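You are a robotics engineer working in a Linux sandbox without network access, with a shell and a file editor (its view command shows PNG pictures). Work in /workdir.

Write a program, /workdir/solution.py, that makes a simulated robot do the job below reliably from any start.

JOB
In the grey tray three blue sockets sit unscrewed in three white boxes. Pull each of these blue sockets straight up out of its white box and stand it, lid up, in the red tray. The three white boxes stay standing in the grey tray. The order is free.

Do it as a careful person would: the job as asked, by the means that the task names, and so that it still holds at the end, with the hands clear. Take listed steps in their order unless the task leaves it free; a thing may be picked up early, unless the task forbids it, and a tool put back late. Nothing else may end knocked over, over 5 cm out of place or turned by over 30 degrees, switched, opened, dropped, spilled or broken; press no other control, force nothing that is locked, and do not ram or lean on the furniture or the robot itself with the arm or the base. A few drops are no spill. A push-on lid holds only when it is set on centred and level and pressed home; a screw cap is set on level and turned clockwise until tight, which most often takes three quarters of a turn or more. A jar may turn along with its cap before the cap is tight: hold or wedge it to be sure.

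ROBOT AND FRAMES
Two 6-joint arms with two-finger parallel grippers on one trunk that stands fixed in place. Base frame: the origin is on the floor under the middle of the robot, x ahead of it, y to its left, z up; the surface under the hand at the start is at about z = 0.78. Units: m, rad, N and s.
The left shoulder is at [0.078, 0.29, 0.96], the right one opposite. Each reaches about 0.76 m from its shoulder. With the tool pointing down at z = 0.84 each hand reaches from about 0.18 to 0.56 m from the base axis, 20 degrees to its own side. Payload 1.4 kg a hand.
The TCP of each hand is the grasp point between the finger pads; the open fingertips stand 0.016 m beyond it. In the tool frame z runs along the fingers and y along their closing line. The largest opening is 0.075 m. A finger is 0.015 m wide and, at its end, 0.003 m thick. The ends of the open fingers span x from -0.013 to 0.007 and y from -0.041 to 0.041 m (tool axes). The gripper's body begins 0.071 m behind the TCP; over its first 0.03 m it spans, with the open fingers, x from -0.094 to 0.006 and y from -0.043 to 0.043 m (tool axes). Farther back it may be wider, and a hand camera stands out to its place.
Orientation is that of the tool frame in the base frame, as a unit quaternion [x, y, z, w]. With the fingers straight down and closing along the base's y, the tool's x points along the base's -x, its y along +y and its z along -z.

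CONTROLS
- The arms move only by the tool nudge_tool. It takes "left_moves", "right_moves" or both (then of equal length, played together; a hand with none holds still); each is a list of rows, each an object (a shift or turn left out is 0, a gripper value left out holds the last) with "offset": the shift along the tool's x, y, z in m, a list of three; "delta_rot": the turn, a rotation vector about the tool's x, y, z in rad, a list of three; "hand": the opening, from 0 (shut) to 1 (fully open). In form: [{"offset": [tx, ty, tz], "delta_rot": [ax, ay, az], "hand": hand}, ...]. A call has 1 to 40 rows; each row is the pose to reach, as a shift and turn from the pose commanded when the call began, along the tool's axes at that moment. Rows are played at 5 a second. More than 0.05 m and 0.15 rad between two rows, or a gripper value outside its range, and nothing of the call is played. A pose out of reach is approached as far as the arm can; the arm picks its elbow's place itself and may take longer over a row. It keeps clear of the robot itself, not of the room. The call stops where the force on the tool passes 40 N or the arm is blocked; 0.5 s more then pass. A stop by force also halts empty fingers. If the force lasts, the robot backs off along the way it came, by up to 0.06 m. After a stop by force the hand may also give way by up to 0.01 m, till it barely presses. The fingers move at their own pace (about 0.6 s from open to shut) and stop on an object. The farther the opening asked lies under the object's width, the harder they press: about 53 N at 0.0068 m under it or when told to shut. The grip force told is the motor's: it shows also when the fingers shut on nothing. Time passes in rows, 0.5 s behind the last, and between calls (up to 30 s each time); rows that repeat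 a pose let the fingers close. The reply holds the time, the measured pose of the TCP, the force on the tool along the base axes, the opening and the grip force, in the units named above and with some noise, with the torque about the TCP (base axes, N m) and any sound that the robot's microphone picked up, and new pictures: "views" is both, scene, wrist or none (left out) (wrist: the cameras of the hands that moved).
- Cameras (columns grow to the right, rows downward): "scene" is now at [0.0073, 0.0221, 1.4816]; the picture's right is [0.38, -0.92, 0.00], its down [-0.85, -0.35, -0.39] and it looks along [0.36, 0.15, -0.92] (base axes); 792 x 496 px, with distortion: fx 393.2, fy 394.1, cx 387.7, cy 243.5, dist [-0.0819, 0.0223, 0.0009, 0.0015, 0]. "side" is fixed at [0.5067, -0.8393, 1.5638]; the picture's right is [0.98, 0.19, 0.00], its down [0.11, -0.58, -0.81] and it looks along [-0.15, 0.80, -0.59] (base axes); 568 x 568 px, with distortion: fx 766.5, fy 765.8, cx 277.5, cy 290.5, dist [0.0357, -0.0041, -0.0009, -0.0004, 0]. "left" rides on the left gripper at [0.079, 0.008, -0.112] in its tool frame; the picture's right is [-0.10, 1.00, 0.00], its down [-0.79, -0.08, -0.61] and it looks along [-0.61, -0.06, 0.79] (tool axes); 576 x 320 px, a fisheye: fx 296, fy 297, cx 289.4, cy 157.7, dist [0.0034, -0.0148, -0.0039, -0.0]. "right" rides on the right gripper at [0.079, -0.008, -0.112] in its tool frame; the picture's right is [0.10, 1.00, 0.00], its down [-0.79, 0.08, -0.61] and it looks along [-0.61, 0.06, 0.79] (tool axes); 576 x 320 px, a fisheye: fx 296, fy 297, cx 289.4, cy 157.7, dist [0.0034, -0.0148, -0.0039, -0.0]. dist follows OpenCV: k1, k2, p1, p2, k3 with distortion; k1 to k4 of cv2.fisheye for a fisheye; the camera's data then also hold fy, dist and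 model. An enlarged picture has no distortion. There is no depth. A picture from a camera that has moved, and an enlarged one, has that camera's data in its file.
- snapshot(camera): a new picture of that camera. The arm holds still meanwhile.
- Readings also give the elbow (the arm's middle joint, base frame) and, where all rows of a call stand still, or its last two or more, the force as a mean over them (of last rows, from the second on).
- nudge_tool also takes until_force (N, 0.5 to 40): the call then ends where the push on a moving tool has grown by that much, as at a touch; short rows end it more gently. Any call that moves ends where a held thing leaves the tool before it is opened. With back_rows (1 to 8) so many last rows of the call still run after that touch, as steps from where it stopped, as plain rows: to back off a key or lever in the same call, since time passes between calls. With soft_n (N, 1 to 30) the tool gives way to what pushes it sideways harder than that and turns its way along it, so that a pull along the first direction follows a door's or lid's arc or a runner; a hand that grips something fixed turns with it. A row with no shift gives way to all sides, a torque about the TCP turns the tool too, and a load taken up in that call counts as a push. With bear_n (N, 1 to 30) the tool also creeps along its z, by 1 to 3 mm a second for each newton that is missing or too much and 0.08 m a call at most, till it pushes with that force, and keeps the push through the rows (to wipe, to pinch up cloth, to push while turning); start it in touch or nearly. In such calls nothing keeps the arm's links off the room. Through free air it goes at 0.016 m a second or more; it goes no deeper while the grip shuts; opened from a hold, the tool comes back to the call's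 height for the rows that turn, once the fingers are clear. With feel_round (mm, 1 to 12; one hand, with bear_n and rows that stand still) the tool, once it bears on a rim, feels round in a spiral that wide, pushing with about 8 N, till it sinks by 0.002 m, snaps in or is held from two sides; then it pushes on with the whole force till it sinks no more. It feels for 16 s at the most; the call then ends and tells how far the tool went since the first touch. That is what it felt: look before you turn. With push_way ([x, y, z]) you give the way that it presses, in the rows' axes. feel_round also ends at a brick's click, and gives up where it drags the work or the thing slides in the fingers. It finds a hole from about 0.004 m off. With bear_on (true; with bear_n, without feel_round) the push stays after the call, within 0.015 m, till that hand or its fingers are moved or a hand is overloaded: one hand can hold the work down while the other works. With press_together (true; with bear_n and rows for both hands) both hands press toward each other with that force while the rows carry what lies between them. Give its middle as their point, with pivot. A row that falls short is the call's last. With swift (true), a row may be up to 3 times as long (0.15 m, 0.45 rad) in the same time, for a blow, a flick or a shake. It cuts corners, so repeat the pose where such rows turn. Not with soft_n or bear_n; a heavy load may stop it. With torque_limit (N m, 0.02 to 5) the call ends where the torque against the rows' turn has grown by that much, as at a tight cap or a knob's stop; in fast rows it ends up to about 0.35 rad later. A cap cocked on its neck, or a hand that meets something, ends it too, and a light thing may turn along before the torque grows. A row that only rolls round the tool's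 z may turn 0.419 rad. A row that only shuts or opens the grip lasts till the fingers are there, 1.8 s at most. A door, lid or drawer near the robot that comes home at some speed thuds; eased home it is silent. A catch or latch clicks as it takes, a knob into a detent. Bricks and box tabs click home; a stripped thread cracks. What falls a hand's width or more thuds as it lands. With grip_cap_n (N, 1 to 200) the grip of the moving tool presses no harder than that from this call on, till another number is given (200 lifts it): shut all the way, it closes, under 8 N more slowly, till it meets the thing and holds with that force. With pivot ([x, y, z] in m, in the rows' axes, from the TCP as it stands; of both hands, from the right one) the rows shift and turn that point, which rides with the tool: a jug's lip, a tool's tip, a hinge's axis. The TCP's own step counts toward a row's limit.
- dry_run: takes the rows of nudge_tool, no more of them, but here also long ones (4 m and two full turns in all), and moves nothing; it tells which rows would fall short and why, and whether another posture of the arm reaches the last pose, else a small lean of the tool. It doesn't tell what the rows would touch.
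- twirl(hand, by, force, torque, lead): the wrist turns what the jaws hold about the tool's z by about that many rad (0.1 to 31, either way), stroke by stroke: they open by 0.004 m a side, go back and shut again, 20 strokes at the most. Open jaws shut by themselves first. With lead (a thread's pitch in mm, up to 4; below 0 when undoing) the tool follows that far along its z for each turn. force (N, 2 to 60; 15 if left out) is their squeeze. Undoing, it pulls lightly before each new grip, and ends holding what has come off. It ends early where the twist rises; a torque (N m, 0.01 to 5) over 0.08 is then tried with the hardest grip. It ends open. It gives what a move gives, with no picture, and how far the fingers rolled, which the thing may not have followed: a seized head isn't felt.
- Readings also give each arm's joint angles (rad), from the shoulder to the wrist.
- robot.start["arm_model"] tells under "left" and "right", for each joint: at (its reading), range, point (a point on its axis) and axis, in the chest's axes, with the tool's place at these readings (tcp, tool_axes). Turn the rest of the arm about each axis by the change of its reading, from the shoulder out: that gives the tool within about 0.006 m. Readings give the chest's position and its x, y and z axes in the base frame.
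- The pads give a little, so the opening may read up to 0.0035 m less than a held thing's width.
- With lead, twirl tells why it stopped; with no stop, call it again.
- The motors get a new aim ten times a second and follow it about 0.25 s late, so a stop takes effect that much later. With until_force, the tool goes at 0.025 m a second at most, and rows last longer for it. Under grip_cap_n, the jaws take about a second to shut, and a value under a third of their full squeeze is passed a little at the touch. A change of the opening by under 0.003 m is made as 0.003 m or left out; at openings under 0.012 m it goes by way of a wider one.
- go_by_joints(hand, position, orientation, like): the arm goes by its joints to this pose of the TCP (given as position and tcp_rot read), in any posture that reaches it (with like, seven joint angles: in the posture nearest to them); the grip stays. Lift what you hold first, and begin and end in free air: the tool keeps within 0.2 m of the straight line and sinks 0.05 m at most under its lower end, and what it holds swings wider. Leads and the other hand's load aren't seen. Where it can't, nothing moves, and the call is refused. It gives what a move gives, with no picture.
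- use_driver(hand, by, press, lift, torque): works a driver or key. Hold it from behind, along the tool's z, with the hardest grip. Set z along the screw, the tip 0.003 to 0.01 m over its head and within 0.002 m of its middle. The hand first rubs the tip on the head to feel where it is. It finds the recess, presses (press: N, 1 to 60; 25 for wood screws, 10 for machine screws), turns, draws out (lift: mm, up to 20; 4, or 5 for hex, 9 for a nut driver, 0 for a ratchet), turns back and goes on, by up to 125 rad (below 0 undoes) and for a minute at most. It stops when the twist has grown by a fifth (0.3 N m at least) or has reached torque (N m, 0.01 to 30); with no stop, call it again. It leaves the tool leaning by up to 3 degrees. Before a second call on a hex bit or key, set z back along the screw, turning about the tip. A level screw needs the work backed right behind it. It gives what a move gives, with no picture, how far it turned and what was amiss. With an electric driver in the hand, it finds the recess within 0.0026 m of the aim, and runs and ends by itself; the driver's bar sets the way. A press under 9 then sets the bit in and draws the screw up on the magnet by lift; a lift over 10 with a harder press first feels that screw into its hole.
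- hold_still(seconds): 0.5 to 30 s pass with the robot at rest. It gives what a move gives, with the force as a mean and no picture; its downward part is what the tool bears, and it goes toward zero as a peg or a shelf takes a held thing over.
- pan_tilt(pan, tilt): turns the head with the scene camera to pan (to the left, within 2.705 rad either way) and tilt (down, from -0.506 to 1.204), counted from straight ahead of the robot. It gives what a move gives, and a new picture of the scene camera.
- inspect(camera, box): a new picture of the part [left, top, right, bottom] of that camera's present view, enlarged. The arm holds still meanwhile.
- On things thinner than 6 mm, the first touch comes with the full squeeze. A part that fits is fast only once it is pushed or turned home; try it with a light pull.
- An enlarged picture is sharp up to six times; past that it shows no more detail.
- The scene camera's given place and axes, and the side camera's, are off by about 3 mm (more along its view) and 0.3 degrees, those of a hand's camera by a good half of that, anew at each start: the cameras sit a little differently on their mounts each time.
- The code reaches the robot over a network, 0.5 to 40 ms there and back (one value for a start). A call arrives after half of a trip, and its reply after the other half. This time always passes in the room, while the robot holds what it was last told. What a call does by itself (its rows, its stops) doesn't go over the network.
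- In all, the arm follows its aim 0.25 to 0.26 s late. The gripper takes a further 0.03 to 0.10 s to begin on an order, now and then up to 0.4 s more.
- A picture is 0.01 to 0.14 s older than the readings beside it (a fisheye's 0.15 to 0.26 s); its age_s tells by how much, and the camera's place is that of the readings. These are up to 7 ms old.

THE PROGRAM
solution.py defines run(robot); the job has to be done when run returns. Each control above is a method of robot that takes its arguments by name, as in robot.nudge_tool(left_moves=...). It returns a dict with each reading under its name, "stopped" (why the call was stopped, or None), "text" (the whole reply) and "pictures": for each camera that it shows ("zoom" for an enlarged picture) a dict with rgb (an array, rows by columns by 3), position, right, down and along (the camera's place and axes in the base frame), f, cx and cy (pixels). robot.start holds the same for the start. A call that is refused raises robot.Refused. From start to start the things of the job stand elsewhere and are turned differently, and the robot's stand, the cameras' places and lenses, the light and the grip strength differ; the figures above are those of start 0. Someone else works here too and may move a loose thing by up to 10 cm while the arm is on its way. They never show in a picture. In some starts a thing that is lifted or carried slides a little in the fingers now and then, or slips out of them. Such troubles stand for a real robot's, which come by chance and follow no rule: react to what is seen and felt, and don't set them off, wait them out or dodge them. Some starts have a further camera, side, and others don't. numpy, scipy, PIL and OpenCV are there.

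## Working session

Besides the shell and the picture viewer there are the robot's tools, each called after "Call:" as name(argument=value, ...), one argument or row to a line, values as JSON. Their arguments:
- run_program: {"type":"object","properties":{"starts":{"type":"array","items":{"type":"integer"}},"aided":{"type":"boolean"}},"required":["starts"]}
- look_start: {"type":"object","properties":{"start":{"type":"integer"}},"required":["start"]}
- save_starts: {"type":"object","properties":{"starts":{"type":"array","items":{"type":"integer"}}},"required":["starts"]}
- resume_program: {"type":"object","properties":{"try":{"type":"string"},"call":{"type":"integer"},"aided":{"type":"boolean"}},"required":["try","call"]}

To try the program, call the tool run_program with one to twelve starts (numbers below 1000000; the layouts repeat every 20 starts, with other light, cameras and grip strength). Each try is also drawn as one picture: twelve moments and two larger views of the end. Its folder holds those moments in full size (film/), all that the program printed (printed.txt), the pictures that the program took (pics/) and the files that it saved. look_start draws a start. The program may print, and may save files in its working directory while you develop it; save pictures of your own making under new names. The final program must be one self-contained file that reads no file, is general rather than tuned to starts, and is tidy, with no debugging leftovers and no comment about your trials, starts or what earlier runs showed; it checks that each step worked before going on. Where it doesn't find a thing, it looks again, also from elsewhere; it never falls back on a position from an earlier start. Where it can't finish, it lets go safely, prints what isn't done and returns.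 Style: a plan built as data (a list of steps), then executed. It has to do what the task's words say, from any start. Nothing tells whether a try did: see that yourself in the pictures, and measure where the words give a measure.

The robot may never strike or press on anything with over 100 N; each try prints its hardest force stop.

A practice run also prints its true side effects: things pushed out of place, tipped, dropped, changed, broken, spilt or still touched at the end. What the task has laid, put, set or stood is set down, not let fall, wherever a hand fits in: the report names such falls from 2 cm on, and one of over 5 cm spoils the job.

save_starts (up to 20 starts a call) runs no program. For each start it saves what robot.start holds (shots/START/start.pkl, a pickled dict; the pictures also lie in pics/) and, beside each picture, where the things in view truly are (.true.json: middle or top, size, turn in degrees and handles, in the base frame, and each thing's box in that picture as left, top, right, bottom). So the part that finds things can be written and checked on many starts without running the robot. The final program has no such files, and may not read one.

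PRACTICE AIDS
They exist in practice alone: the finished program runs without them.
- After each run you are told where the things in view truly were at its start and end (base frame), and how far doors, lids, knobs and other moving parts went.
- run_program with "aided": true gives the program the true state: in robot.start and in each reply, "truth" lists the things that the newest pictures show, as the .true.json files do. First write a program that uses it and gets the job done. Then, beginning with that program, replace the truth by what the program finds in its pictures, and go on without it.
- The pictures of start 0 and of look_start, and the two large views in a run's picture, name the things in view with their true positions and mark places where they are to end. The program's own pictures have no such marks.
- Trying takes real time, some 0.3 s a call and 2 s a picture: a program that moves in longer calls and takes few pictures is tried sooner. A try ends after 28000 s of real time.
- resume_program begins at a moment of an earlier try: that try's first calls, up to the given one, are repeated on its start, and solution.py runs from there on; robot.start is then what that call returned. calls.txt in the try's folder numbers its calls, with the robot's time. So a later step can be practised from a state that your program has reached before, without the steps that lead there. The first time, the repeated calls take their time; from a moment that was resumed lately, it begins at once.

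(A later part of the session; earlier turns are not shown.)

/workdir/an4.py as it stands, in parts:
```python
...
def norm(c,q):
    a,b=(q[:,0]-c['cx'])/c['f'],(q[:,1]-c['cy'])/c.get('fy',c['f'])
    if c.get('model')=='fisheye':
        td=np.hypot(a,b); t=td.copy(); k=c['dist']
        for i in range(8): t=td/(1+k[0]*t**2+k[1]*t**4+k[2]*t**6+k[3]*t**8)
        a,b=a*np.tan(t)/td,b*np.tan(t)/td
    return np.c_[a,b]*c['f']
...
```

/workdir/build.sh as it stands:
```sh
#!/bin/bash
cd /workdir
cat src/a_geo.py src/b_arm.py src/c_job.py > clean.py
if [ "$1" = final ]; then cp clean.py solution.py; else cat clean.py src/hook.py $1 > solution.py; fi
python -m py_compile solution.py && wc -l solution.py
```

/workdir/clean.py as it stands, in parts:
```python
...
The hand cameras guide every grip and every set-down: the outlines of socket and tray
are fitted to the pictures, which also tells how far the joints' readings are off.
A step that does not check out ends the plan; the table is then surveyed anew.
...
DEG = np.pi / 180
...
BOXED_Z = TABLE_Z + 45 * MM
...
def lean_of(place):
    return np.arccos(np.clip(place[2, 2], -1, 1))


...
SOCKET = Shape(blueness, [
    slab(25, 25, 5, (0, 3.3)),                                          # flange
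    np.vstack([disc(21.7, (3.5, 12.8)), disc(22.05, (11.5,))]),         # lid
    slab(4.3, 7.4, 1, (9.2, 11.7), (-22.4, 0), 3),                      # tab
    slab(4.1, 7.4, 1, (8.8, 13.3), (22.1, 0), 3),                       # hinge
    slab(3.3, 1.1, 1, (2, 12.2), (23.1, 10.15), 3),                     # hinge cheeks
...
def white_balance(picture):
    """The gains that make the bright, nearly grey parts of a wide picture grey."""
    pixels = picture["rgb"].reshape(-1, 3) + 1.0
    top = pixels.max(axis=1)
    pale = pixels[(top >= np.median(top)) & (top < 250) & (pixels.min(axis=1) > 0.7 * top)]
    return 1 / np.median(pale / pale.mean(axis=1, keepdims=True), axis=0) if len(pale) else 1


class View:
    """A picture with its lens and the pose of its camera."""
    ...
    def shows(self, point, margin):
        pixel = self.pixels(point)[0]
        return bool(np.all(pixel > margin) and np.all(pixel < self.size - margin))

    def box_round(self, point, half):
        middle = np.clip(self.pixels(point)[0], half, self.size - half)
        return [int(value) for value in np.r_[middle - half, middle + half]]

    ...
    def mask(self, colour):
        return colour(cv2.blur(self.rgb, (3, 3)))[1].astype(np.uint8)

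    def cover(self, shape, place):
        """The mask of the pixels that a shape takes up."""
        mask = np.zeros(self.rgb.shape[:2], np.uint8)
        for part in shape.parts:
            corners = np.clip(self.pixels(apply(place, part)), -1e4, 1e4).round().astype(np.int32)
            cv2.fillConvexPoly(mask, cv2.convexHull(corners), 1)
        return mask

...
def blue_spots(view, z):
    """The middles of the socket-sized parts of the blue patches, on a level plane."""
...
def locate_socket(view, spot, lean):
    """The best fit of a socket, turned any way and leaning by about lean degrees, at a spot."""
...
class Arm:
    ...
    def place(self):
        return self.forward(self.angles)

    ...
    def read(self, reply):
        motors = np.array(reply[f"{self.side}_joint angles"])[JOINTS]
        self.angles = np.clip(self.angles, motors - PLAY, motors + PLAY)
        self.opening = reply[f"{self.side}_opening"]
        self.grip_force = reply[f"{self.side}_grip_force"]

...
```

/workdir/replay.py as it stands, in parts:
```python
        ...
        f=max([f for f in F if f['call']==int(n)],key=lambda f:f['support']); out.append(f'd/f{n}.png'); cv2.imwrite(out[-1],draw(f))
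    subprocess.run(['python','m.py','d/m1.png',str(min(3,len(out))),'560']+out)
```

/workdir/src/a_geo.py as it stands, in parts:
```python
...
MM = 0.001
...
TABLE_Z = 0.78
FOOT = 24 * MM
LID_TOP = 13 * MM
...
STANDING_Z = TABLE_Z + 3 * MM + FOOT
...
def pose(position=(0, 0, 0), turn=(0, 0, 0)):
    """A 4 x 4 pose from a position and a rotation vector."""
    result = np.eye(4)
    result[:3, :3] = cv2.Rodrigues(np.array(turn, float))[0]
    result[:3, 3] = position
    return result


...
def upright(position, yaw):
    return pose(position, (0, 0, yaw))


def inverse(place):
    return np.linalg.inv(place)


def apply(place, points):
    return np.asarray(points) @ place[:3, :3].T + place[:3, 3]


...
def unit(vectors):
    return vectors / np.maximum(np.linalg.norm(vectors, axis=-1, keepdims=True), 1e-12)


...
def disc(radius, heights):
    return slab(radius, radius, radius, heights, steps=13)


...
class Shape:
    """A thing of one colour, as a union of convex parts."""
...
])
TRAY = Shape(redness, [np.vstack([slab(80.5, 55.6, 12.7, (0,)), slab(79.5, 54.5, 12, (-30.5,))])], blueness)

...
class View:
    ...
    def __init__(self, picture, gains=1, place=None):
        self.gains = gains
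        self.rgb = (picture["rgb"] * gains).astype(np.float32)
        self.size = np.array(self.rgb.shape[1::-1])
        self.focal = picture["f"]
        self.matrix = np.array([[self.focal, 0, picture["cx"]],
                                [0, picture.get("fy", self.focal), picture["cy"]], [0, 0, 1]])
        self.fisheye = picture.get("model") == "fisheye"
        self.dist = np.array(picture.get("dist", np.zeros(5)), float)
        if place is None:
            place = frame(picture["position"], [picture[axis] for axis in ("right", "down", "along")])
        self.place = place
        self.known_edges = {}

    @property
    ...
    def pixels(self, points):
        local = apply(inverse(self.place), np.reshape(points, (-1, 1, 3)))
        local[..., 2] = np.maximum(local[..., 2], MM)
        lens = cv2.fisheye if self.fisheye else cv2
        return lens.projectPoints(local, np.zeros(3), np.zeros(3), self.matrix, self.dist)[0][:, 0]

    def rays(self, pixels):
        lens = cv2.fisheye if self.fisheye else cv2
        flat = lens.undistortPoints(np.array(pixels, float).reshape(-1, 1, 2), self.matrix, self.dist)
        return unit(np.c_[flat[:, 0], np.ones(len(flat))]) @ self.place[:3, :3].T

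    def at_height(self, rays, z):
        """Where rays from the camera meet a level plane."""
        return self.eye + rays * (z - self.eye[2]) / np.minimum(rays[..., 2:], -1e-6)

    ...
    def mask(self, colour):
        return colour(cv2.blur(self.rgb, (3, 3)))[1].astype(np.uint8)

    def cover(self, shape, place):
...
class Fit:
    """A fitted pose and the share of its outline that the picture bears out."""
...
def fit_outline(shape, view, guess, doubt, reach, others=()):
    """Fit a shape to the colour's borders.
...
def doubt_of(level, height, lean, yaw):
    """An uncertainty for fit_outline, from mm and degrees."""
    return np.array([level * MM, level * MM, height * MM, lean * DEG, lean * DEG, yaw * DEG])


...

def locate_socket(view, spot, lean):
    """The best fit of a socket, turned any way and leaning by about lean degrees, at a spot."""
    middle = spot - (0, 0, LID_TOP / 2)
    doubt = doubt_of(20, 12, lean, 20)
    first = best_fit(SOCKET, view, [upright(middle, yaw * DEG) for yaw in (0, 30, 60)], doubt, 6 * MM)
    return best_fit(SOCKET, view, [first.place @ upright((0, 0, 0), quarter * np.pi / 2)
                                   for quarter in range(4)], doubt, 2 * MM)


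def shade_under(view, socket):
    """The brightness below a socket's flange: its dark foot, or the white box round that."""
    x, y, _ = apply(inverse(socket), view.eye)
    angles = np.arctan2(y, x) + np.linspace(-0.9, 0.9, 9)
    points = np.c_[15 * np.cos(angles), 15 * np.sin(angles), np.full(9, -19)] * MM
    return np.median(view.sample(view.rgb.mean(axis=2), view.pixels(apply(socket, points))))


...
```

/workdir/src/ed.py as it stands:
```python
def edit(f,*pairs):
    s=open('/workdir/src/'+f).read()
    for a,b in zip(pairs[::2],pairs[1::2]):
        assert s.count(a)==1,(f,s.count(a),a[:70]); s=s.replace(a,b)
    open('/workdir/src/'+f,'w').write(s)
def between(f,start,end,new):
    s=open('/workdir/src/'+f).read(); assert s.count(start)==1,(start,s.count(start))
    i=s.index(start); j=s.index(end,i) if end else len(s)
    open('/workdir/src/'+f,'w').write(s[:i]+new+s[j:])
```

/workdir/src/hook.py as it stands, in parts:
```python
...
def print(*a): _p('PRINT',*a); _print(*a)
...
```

```bash
cd /workdir && cp solution.py good_v1.py && ls runs/013_start121 runs/013_start121/film | head -30; cat m.py; for s in 121 125; do echo == $s; grep -n -B6 -A2 -m1 REFUSED runs/013_start$s/trace.txt | cut -c1-200; done; for s in 120 121 122 123 124 125 126 127; do echo == $s; grep -A4 INJECT runs/013_start$s/trace.txt | head -1 | cut -c1-150; grep -A14 INJECT runs/013_start$s/trace.txt | grep -m1 survey | cut -c1-260; done
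```

```text
runs/013_start121:
calls.txt
film
film.png
log.pkl
pics
printed.txt
solution.py
trace.txt

runs/013_start121/film:
00_0s.png
01_22s.png
02_46s.png
03_62s.png
04_83s.png
05_111s.png
06_126s.png
07_161s.png
08_195s.png
09_225s.png
10_264s.png
11_288s.png
import sys,cv2,numpy as np
# usage: m.py out cols cellw files...
out,cols,w=sys.argv[1],int(sys.argv[2]),int(sys.argv[3])
ims=[]
for f in sys.argv[4:]:
    im=cv2.imread(f); im=cv2.resize(im,(w,int(im.shape[0]*w/im.shape[1])),interpolation=cv2.INTER_AREA if w<im.shape[1] else cv2.INTER_CUBIC)
    p=f.split('/'); cv2.putText(im,(p[1] if len(p)>2 else '')+' '+p[-1][:-4],(4,14),0,0.45,(0,255,255),1); ims.append(im)
rows=[]
for i in range(0,len(ims),cols):
    r=ims[i:i+cols]; h=max(a.shape[0] for a in r)
    r=[np.pad(a,((0,h-a.shape[0]),(0,0),(0,0))) for a in r]+[np.zeros((h,w,3),np.uint8)]*(cols-len(r))
    rows.append(np.hstack(r))
cv2.imwrite(out,np.vstack(rows))
== 121
124-   !! 136 dry_run None {'every row is in reach': ''}
125-  glide 137 l [-0.3 -1.4 1.3 -0.0 -0.1 -0.0]
126-  fingers 0.058 0.058 0.1 fr [[0.0 -4.0 1.0 4.0 -1.0 2.0] [5.0 10.0 7.0 11.0 8.0 6.0]]
127-  glide 139 l [-3.5 -1.4 -4.6 0.3 0.8 0.0]
128-GRIP call 139 'left' 'tilt' 16 'yaw' 180
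129-  see_socket 140 [0.33 0.32 0.03 0.03] [8.7 -4.2 -0.9 6.6 -12.8 -1.8] tip [-3.8 -2.1 17.4]
130:REFUSED nudge_tool row 2 steps farther than a row can; nothing moved
131-PRINT Looking again: row 2 steps farther than a row can; nothing moved.
132-BACKOFF 141 False
== 125
47-  anchor [-3.6 0.6 1.1 0.0 0.0 0.0] E [1.9 8.9 0.7 -1.1 2.3 2.7]
48-   !! 48 dry_run None {'every row is in reach': ''}
49-  glide 49 l [-0.4 -1.2 0.7 -0.2 0.1 -0.4]
50-  glide 50 l [-1.9 1.5 -1.0 0.3 0.3 0.0]
51-GRIP call 50 'left' 'tilt' 16 'yaw' 0
52-  see_socket 51 [0.33 0.16 0.01 0.01] [7.5 -3.5 -1.5 4.6 -7.4 -4.1] tip [ 5.2  1.  13.6]
53:REFUSED nudge_tool row 2 steps farther than a row can; nothing moved
54-PRINT Looking again: row 2 steps farther than a row can; nothing moved.
55-BACKOFF 52 False
== 120
INJECT drop {'step': 'carry' 'n': 1 'done': True 'job': 1 'when': 'carry' 'share': 0.4783878156045951} 6
survey tray [351.6 66.2 810 92.4] waiting [[572.4 116.0 825 -0.2] [572.2 -37.8 825 0.0] [427.0 54.5 807 16.2]] standing []
== 121
INJECT drop {'step': 'carry' 'n': 1 'done': True 'job': 1 'when': 'carry' 'share': 0.6165780145972801} 8
survey tray [354.1 178.3 810 100.0] waiting [[564.3 173.1 825 -0.1] [564.7 18.5 825 0.1]] standing []
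== 122
INJECT drop {'step': 'carry' 'n': 3 'done': True 'job': 3 'when': 'carry' 'share': 0.45819939943152554} 8
survey tray [314.7 42.9 810 93.4] waiting [[450.9 190.5 801 169.4 'lean19']] standing [[48.3 -22.2 -3 -90.2] [-51.7 -24.2 -3 -90.1]]
== 123
INJECT drop {'step': 'carry' 'n': 3 'done': True 'job': 3 'when': 'carry' 'share': 0.5336919058677656} 10
survey tray [296.6 -44.3 810 107.7] waiting [[367.8 100.0 801 111.3 'lean66']] standing [[49.6 -20.0 -3 -84.3] [-50.3 -23.5 -3 -90.1]]
== 124
INJECT drop {'step': 'carry' 'n': 2 'done': True 'job': 2 'when': 'carry' 'share': 0.6475043227234337} 11
survey tray [294.7 110.5 810 96.7] waiting [[514.0 -36.9 825 0.1] [373.8 119.8 807 -170.3]] standing [[-48.8 -23.5 -3 -90.1]]
== 125
INJECT drop {'step': 'carry' 'n': 1 'done': True 'job': 1 'when': 'carry' 'share': 0.3750605106077237} 6
survey tray [375.4 -24.4 810 89.1] waiting [[613.8 165.9 825 -0.4] [613.5 11.7 825 0.0] [460.3 55.9 800 -166.7 'lean21']] standing []
== 126
INJECT drop {'step': 'carry' 'n': 1 'done': True 'job': 1 'when': 'carry' 'share': 0.3726908353879703} 4
survey tray [306.1 116.5 810 83.3] waiting [[512.4 -38.3 825 -0.1] [512.9 115.7 825 -0.2] [358.4 58.9 807 -71.9 'lean62']] standing []
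== 127
INJECT drop {'step': 'carry' 'n': 1 'done': True 'job': 1 'when': 'carry' 'share': 0.4274873895697636} 5
survey tray [330.3 23.7 810 92.4] waiting [[570.5 118.2 825 0.2] [570.9 -36.8 825 0.2] [411.3 45.9 807 -86.4]] standing []
```

```bash
cd /workdir && cat > an12.py <<'E'
# head zooms right after the injected drop
import pickle,sys,re,cv2,numpy as np
ims=[]
for s in range(120,128):
    tr=open(f'runs/013_start{s}/trace.txt').read()
    n=int(re.search(r'INJECT.*?BACKOFF (\d+)',tr,re.S).group(1))
    st,calls=pickle.load(open(f'runs/013_start{s}/log.pkl','rb'))
    z=[i for i in range(n,len(calls)) if calls[i][0]=='inspect' and calls[i][1]['camera']=='scene']
    im=calls[z[0]][2]['pictures']['zoom']['rgb']
    im2=calls[z[1]][2]['pictures']['zoom']['rgb'] if len(z)>1 and z[1]==z[0]+1 else im
    print(s,z[:2],im.shape)
    for a in (im,im2):
        a=cv2.resize(a[...,::-1],(380,380),interpolation=cv2.INTER_AREA); cv2.putText(a,str(s),(4,16),0,.6,(0,255,255),1); ims.append(a)
cv2.imwrite('d/m1.png',np.vstack([np.hstack(ims[i:i+4]) for i in range(0,16,4)]))
E
python an12.py
```

```text
120 [29, 30] (498, 792, 3)
121 [31, 32] (498, 792, 3)
122 [100, 116] (498, 792, 3)
123 [96, 98] (498, 792, 3)
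124 [60, 61] (498, 792, 3)
125 [27, 28] (498, 792, 3)
126 [28, 29] (498, 792, 3)
127 [32, 33] (498, 792, 3)
```

View /workdir/d/m1.png

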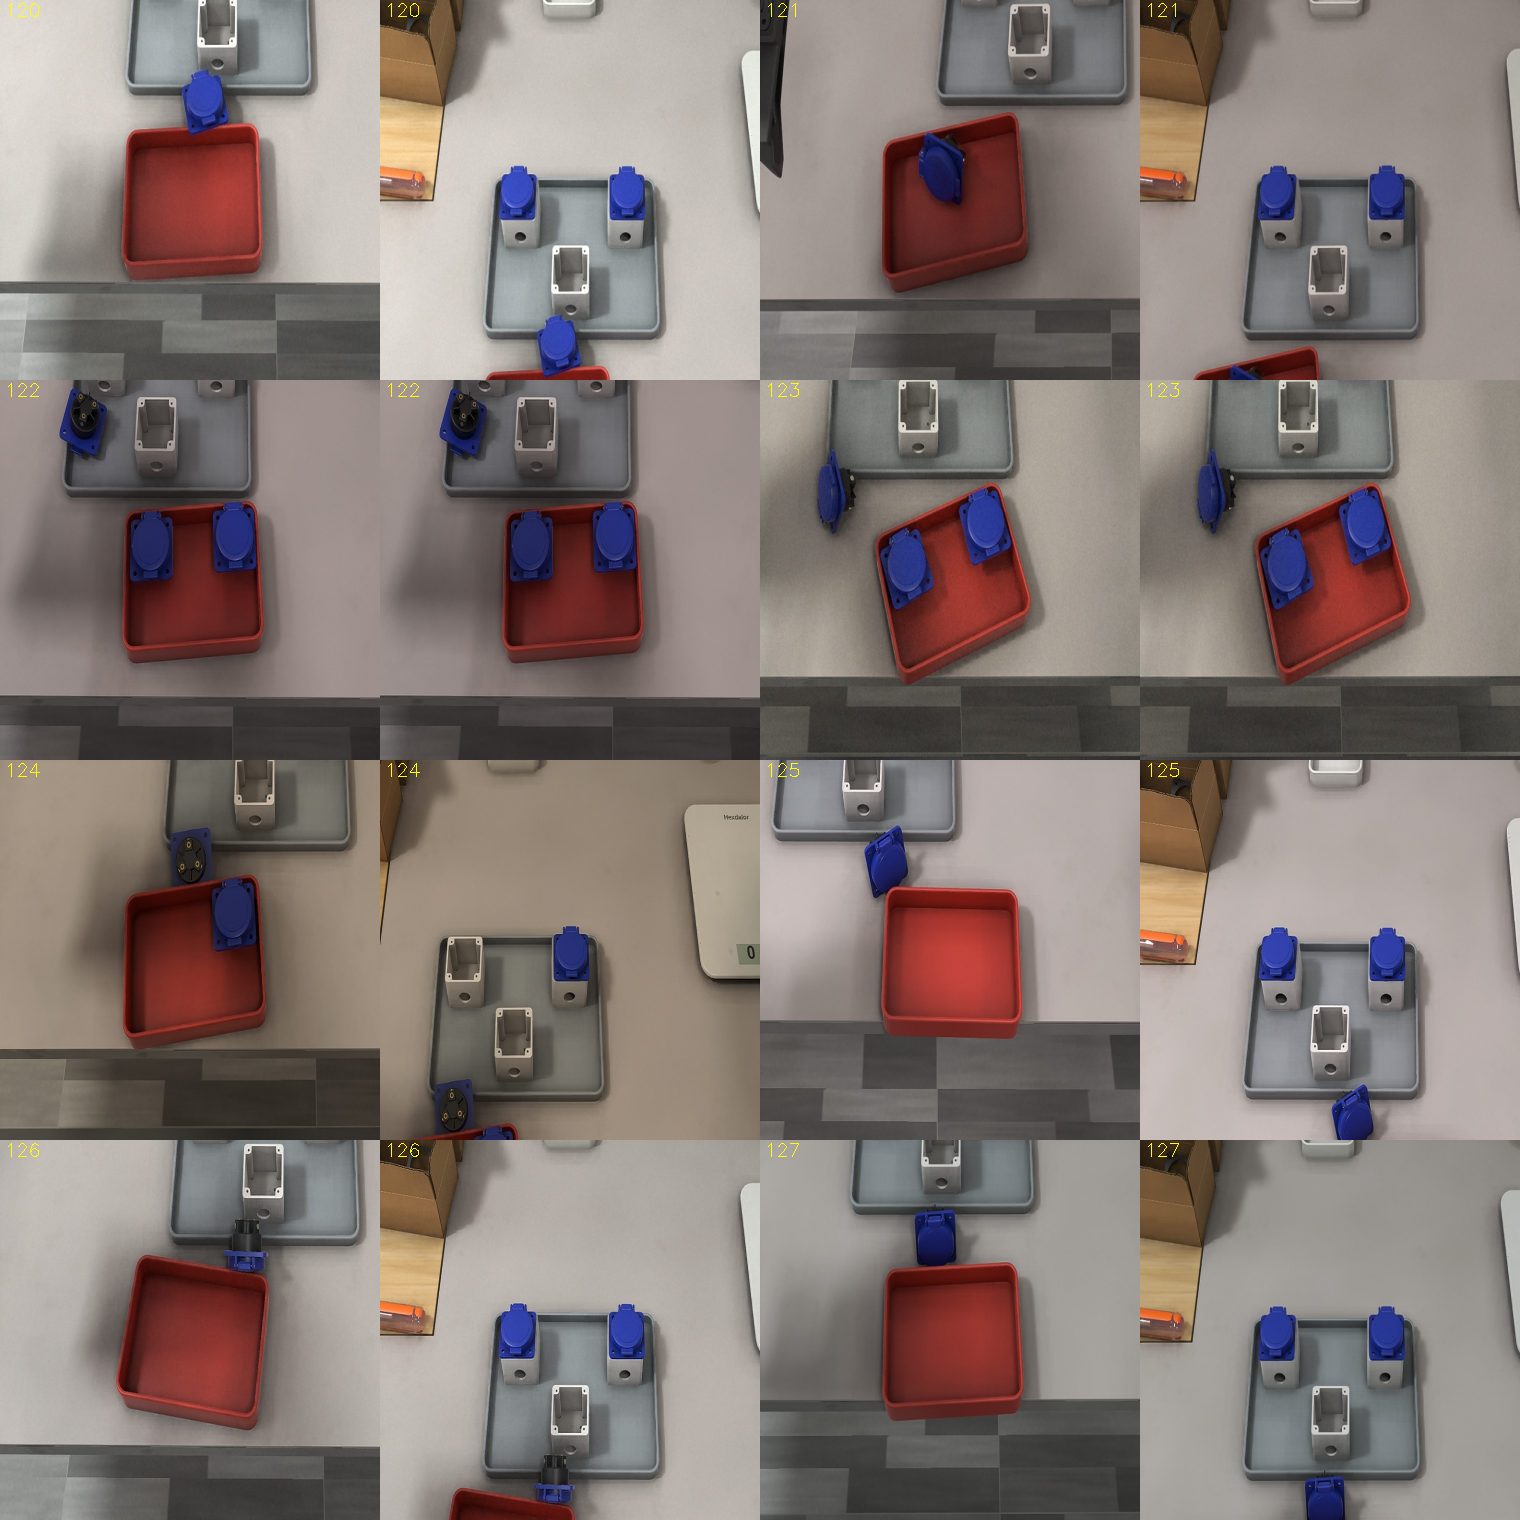

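```bash
cd /workdir && cat > an13.py <<'E'
import pickle,sys,re,cv2,numpy as np,glob
from clean import *
def views(run):
    st,calls=pickle.load(open(run+'/log.pkl','rb')); g=1
    for i,c in enumerate(calls):
        if c[0]=='pan_tilt': g=white_balance(c[2]['pictures']['scene'])
        if c[0]=='inspect' and c[1]['camera']=='scene': yield i,View(c[2]['pictures']['zoom'],g)
if __name__=='__main__':
  R=[]
  for run in sorted(glob.glob('runs/012_*')):
    for i,v in views(run):
        m=v.mask(blueness)
        for sp in blue_spots(v,BOXED_Z):
            if not v.shows(sp,60) or abs(sp[1])>.42: continue
            f=locate_socket(v,sp,1.5); c=v.cover(SOCKET,f.place)
            R.append((f.support,m[c>0].mean(),f.place[2,3],lean_of(f.place)/DEG))
  R=np.array(R); print(len(R)); print(np.percentile(R,[0,2,10,25,50,90,100],axis=0).round(3))
  for s in range(120,128):
    tr=open(f'runs/013_start{s}/trace.txt').read()
    n=int(re.search(r'INJECT.*?BACKOFF (\d+)',tr,re.S).group(1))
    i,v=next((i,v) for i,v in views(f'runs/013_start{s}') if i>=n); m=v.mask(blueness)
    for sp in blue_spots(v,BOXED_Z):
        f=locate_socket(v,sp,1.5); c=v.cover(SOCKET,f.place)
        print(s,sp.round(3),round(f.support,2),m[c>0].mean().round(3),f.place[2,3].round(3),round(lean_of(f.place)/DEG))
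E
python an13.py
cat > an14.py <<'E'
from an13 import *
ims=[]
for s in (122,123,124,126,121,127):
    tr=open(f'runs/013_start{s}/trace.txt').read()
    n=int(re.search(r'INJECT.*?BACKOFF (\d+)',tr,re.S).group(1))
    i,v=next((i,v) for i,v in views(f'runs/013_start{s}') if i>=n)
    sp={122:(.451,.19,.8),123:(.368,.09,.805),124:(.374,.12,.8),126:(.365,.059,.805),121:(.365,.19,.81),127:(.411,.046,.805)}[s]
    b=v.box_round(np.array(sp),80); a=np.clip(v.rgb[b[1]:b[3],b[0]:b[2],::-1]*1.5,0,255).astype(np.uint8)
    print(s,v.focal/np.linalg.norm(v.eye-sp)/1000*3)
    ims.append(cv2.resize(a,None,fx=3,fy=3,interpolation=cv2.INTER_CUBIC))
cv2.imwrite('d/m1.png',np.vstack([np.hstack(ims[:3]),np.hstack(ims[3:])]))
E
python an14.py
```

```text
123
[[0.836 0.981 0.8   0.076]
 [0.88  0.982 0.801 0.241]
 [0.95  0.988 0.805 0.409]
 [0.996 0.991 0.808 0.596]
 [1.033 0.996 0.818 0.892]
 [1.072 0.999 0.827 1.985]
 [1.095 1.    0.83  3.222]]
120 [0.42  0.054 0.825] 1.02 0.989 0.798 9
121 [0.362 0.186 0.825] 0.38 0.754 0.823 2
122 [0.328 0.09  0.825] 1.06 0.987 0.81 1
122 [ 0.335 -0.007  0.825] 0.99 0.983 0.817 3
122 [0.417 0.188 0.825] 0.57 0.571 0.823 4
122 [0.447 0.161 0.825] 0.57 0.571 0.823 4
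123 [0.295 0.01  0.825] 1.0 0.995 0.809 2
123 [ 0.329 -0.082  0.825] 0.95 0.988 0.81 2
123 [0.349 0.099 0.825] 0.19 0.538 0.817 0
124 [0.317 0.063 0.825] 1.01 0.982 0.812 2
124 [0.377 0.1   0.825] 0.83 0.463 0.798 9
125 [0.447 0.052 0.825] 0.47 0.9 0.781 2
126 [0.357 0.062 0.825] 0.3 0.246 0.815 3
127 [0.403 0.043 0.825] 0.71 0.965 0.77 0
122 4.630512708181726
123 4.966284921754927
124 4.903707709255211
126 5.113536811213672
121 5.170125523875694
127 4.95672601843512
```

View /workdir/d/m1.png

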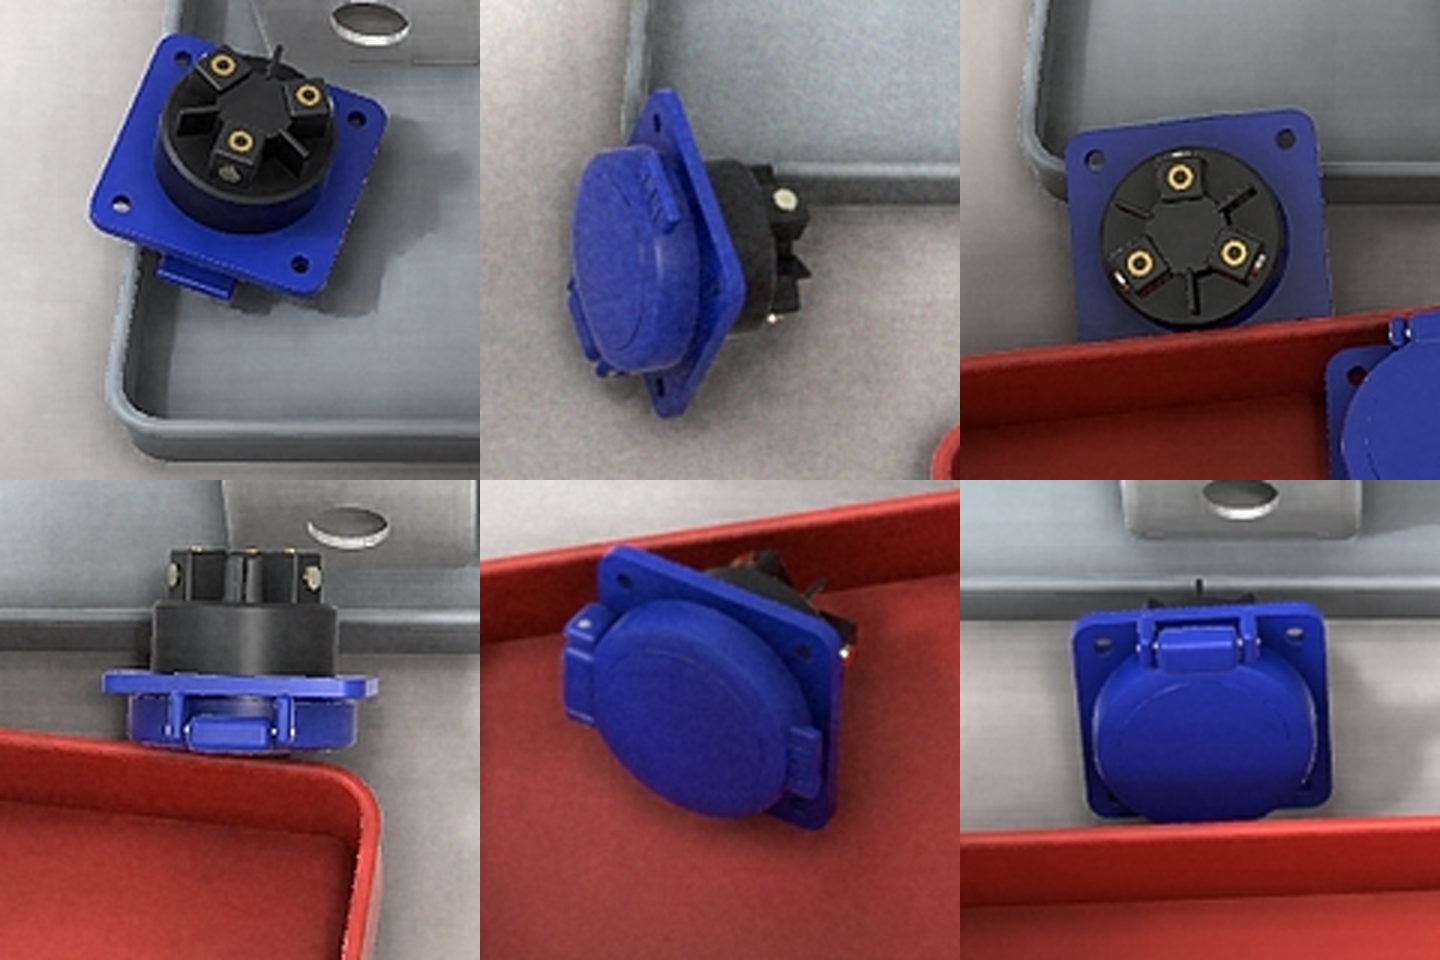

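```bash
cd /workdir/src && cat ed.py && cat > /tmp/e1.py <<'E'
import sys; sys.path.insert(0,'.')
from ed import *
edit('a_geo.py',
'''TRAY = Shape(''','''DRUM = Shape(None, [disc(18, (-14, 0))])                                # the dark upper part of the foot
WHOLE_SOCKET = np.vstack(SOCKET.parts + [disc(17.5, (-FOOT / MM,))])
TRAY = Shape(''',
'''        self.known_edges = {}
''','''        self.known_masks, self.known_edges = {}, {}
''',
'''        return colour(cv2.blur(self.rgb, (3, 3)))[1].astype(np.uint8)
''','''        if colour not in self.known_masks:
            self.known_masks[colour] = colour(cv2.blur(self.rgb, (3, 3)))[1].astype(np.uint8)
        return self.known_masks[colour]
''')
between('a_geo.py','def locate_socket(','def shade_under','''def colour_match(view, socket):
    """The share of a socket's pixels that are blue on its top and dark on its foot."""
    blue, red = (view.mask(colour) > 0 for colour in (blueness, redness))
    top, foot = ((view.cover(shape, socket) > 0) & ~red for shape in (SOCKET, DRUM))
    if apply(inverse(socket), view.eye)[2] > 0:
        foot &= ~top
    top &= ~foot
    dark = ~blue[foot] & (view.rgb[foot].max(axis=1) < 0.75 * np.median(view.rgb[blue, 2]))
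    return (blue[top].sum() + dark.sum()) / max(top.sum() + foot.sum(), 1)


def locate_socket(view, guesses, doubt, reach, others=()):
    """The socket that best bears out outline and colours, from some rough guesses."""
    def rated(guess, reach):
        fit = fit_outline(SOCKET, view, guess, doubt, reach, others)
        return Fit(fit.place, fit.support * colour_match(view, fit.place) ** 2)

    rough = sorted((rated(guess, reach) for guess in guesses), key=lambda fit: -fit.support)
    return max((rated(fit.place @ upright((0, 0, 0), quarter * np.pi / 2), 2 * MM)
                for fit in rough[:1 + len(rough) // 12] for quarter in range(4)), key=lambda fit: fit.support)


def locate_upright(view, spot):
    guesses = [upright(spot - (0, 0, LID_TOP / 2), yaw * DEG) for yaw in (0, 30, 60)]
    return locate_socket(view, guesses, doubt_of(20, 12, 1.5, 20), 6 * MM)


def locate_fallen(view, spot, others):
    """The best fit, near a blue spot, of a socket that leans, lies or stands on its lid."""
    free = view.mask(blueness).copy()
    for other in others:
        free[view.cover(SOCKET, other) > 0] = 0
    points = view.at_height(view.rays(np.argwhere(free)[:, ::-1]), spot[2])
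    middle = np.mean([spot, *points[np.linalg.norm(points - spot, axis=1) < 0.05]], axis=0)
    middle = view.at_height(unit(middle - view.eye), STANDING_Z)
    guesses = [upright(middle, way * DEG) @ pose(turn=(0, lean * DEG, 0)) @ upright((0, 0, 0), roll * DEG)
               for lean in (25, 70, 110, 160) for way in range(0, 360, 40) for roll in (0, 45)]
    fit = locate_socket(view, guesses, doubt_of(20, 12, 25, 25), 8 * MM, others)
    gap_below = apply(fit.place, WHOLE_SOCKET)[:, 2].min() - TABLE_Z - 2 * MM
    if gap_below < 15 * MM:
        fit.place[:3, 3] = view.at_height(unit(fit.place[:3, 3] - view.eye), fit.place[2, 3] - gap_below)
    return fit


''')
E
python /tmp/e1.py && cd .. && ./build.sh && cat > an15.py <<'E'
from an13 import *
import time
def draw(v,P,col):
    a=np.clip(v.rgb[...,::-1]*1.4,0,255).astype(np.uint8); b=v.box_round(P[:3,3],70); k=2
    a=cv2.resize(a[b[1]:b[3],b[0]:b[2]],None,fx=k,fy=k,interpolation=cv2.INTER_CUBIC)
    for part in SOCKET.parts+DRUM.parts:
        c=((v.pixels(apply(P,part))-b[:2]+.5)*k).astype(np.int32); cv2.polylines(a,[cv2.convexHull(c)],True,col,1)
    return a
if __name__=='__main__':
  ims=[]
  for s in range(120,128):
    tr=open(f'runs/013_start{s}/trace.txt').read()
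    n=int(re.search(r'INJECT.*?BACKOFF (\d+)',tr,re.S).group(1))
    i,v=next((i,v) for i,v in views(f'runs/013_start{s}') if i>=n)
    sps=blue_spots(v,BOXED_Z); ups=[locate_upright(v,sp) for sp in sps]
    good=[f.place for f in ups if f.support>.75 and lean_of(f.place)<7*DEG]
    for sp,u in zip(sps,ups):
        if any(u.place is g for g in good): continue
        t=time.time(); f=locate_fallen(v,sp,good)
        print(s,round(u.support,2),round(f.support,2),round(colour_match(v,f.place),2),apply(f.place,(0,0,-.0055)).round(3),'lean',round(lean_of(f.place)/DEG),'axis',f.place[:3,2].round(2),round(time.time()-t,1))
        ims.append(draw(v,f.place,(0,255,255)))
  while len(ims)%5: ims.append(ims[0]*0)
  cv2.imwrite('d/m1.png',np.vstack([np.hstack(ims[i:i+5]) for i in range(0,len(ims),5)]))
E
python an15.py
```

```text
def edit(f,*pairs):
    s=open('/workdir/src/'+f).read()
    for a,b in zip(pairs[::2],pairs[1::2]):
        assert s.count(a)==1,(f,s.count(a),a[:70]); s=s.replace(a,b)
    open('/workdir/src/'+f,'w').write(s)
def between(f,start,end,new):
    s=open('/workdir/src/'+f).read(); assert s.count(start)==1,(start,s.count(start))
    i=s.index(start); j=s.index(end,i) if end else len(s)
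    open('/workdir/src/'+f,'w').write(s[:i]+new+s[j:])
1253 solution.py
120 1.01 1.03 0.99 [0.425 0.054 0.803] lean 10 axis [0.18 0.01 0.98] 4.4
121 0.35 0.96 0.98 [0.379 0.19  0.806] lean 66 axis [-0.84  0.35  0.41] 4.3
122 0.18 0.68 0.85 [0.453 0.189 0.806] lean 161 axis [-0.02  0.32 -0.95] 5.3
122 0.18 0.68 0.85 [0.453 0.189 0.806] lean 161 axis [-0.02  0.32 -0.95] 4.8
123 0.06 0.99 0.97 [0.366 0.094 0.805] lean 66 axis [-0.34  0.85  0.41] 4.6
124 0.18 0.54 0.8 [0.366 0.118 0.814] lean 115 axis [ 0.88  0.2  -0.42] 4.6
125 0.41 0.86 0.97 [0.462 0.059 0.805] lean 67 axis [-0.81 -0.44  0.39] 4.2
126 0.21 0.85 0.92 [0.376 0.059 0.814] lean 114 axis [-0.91  0.02 -0.41] 4.1
127 0.67 0.91 0.97 [0.418 0.046 0.806] lean 66 axis [-0.91 -0.05  0.41] 4.5
```

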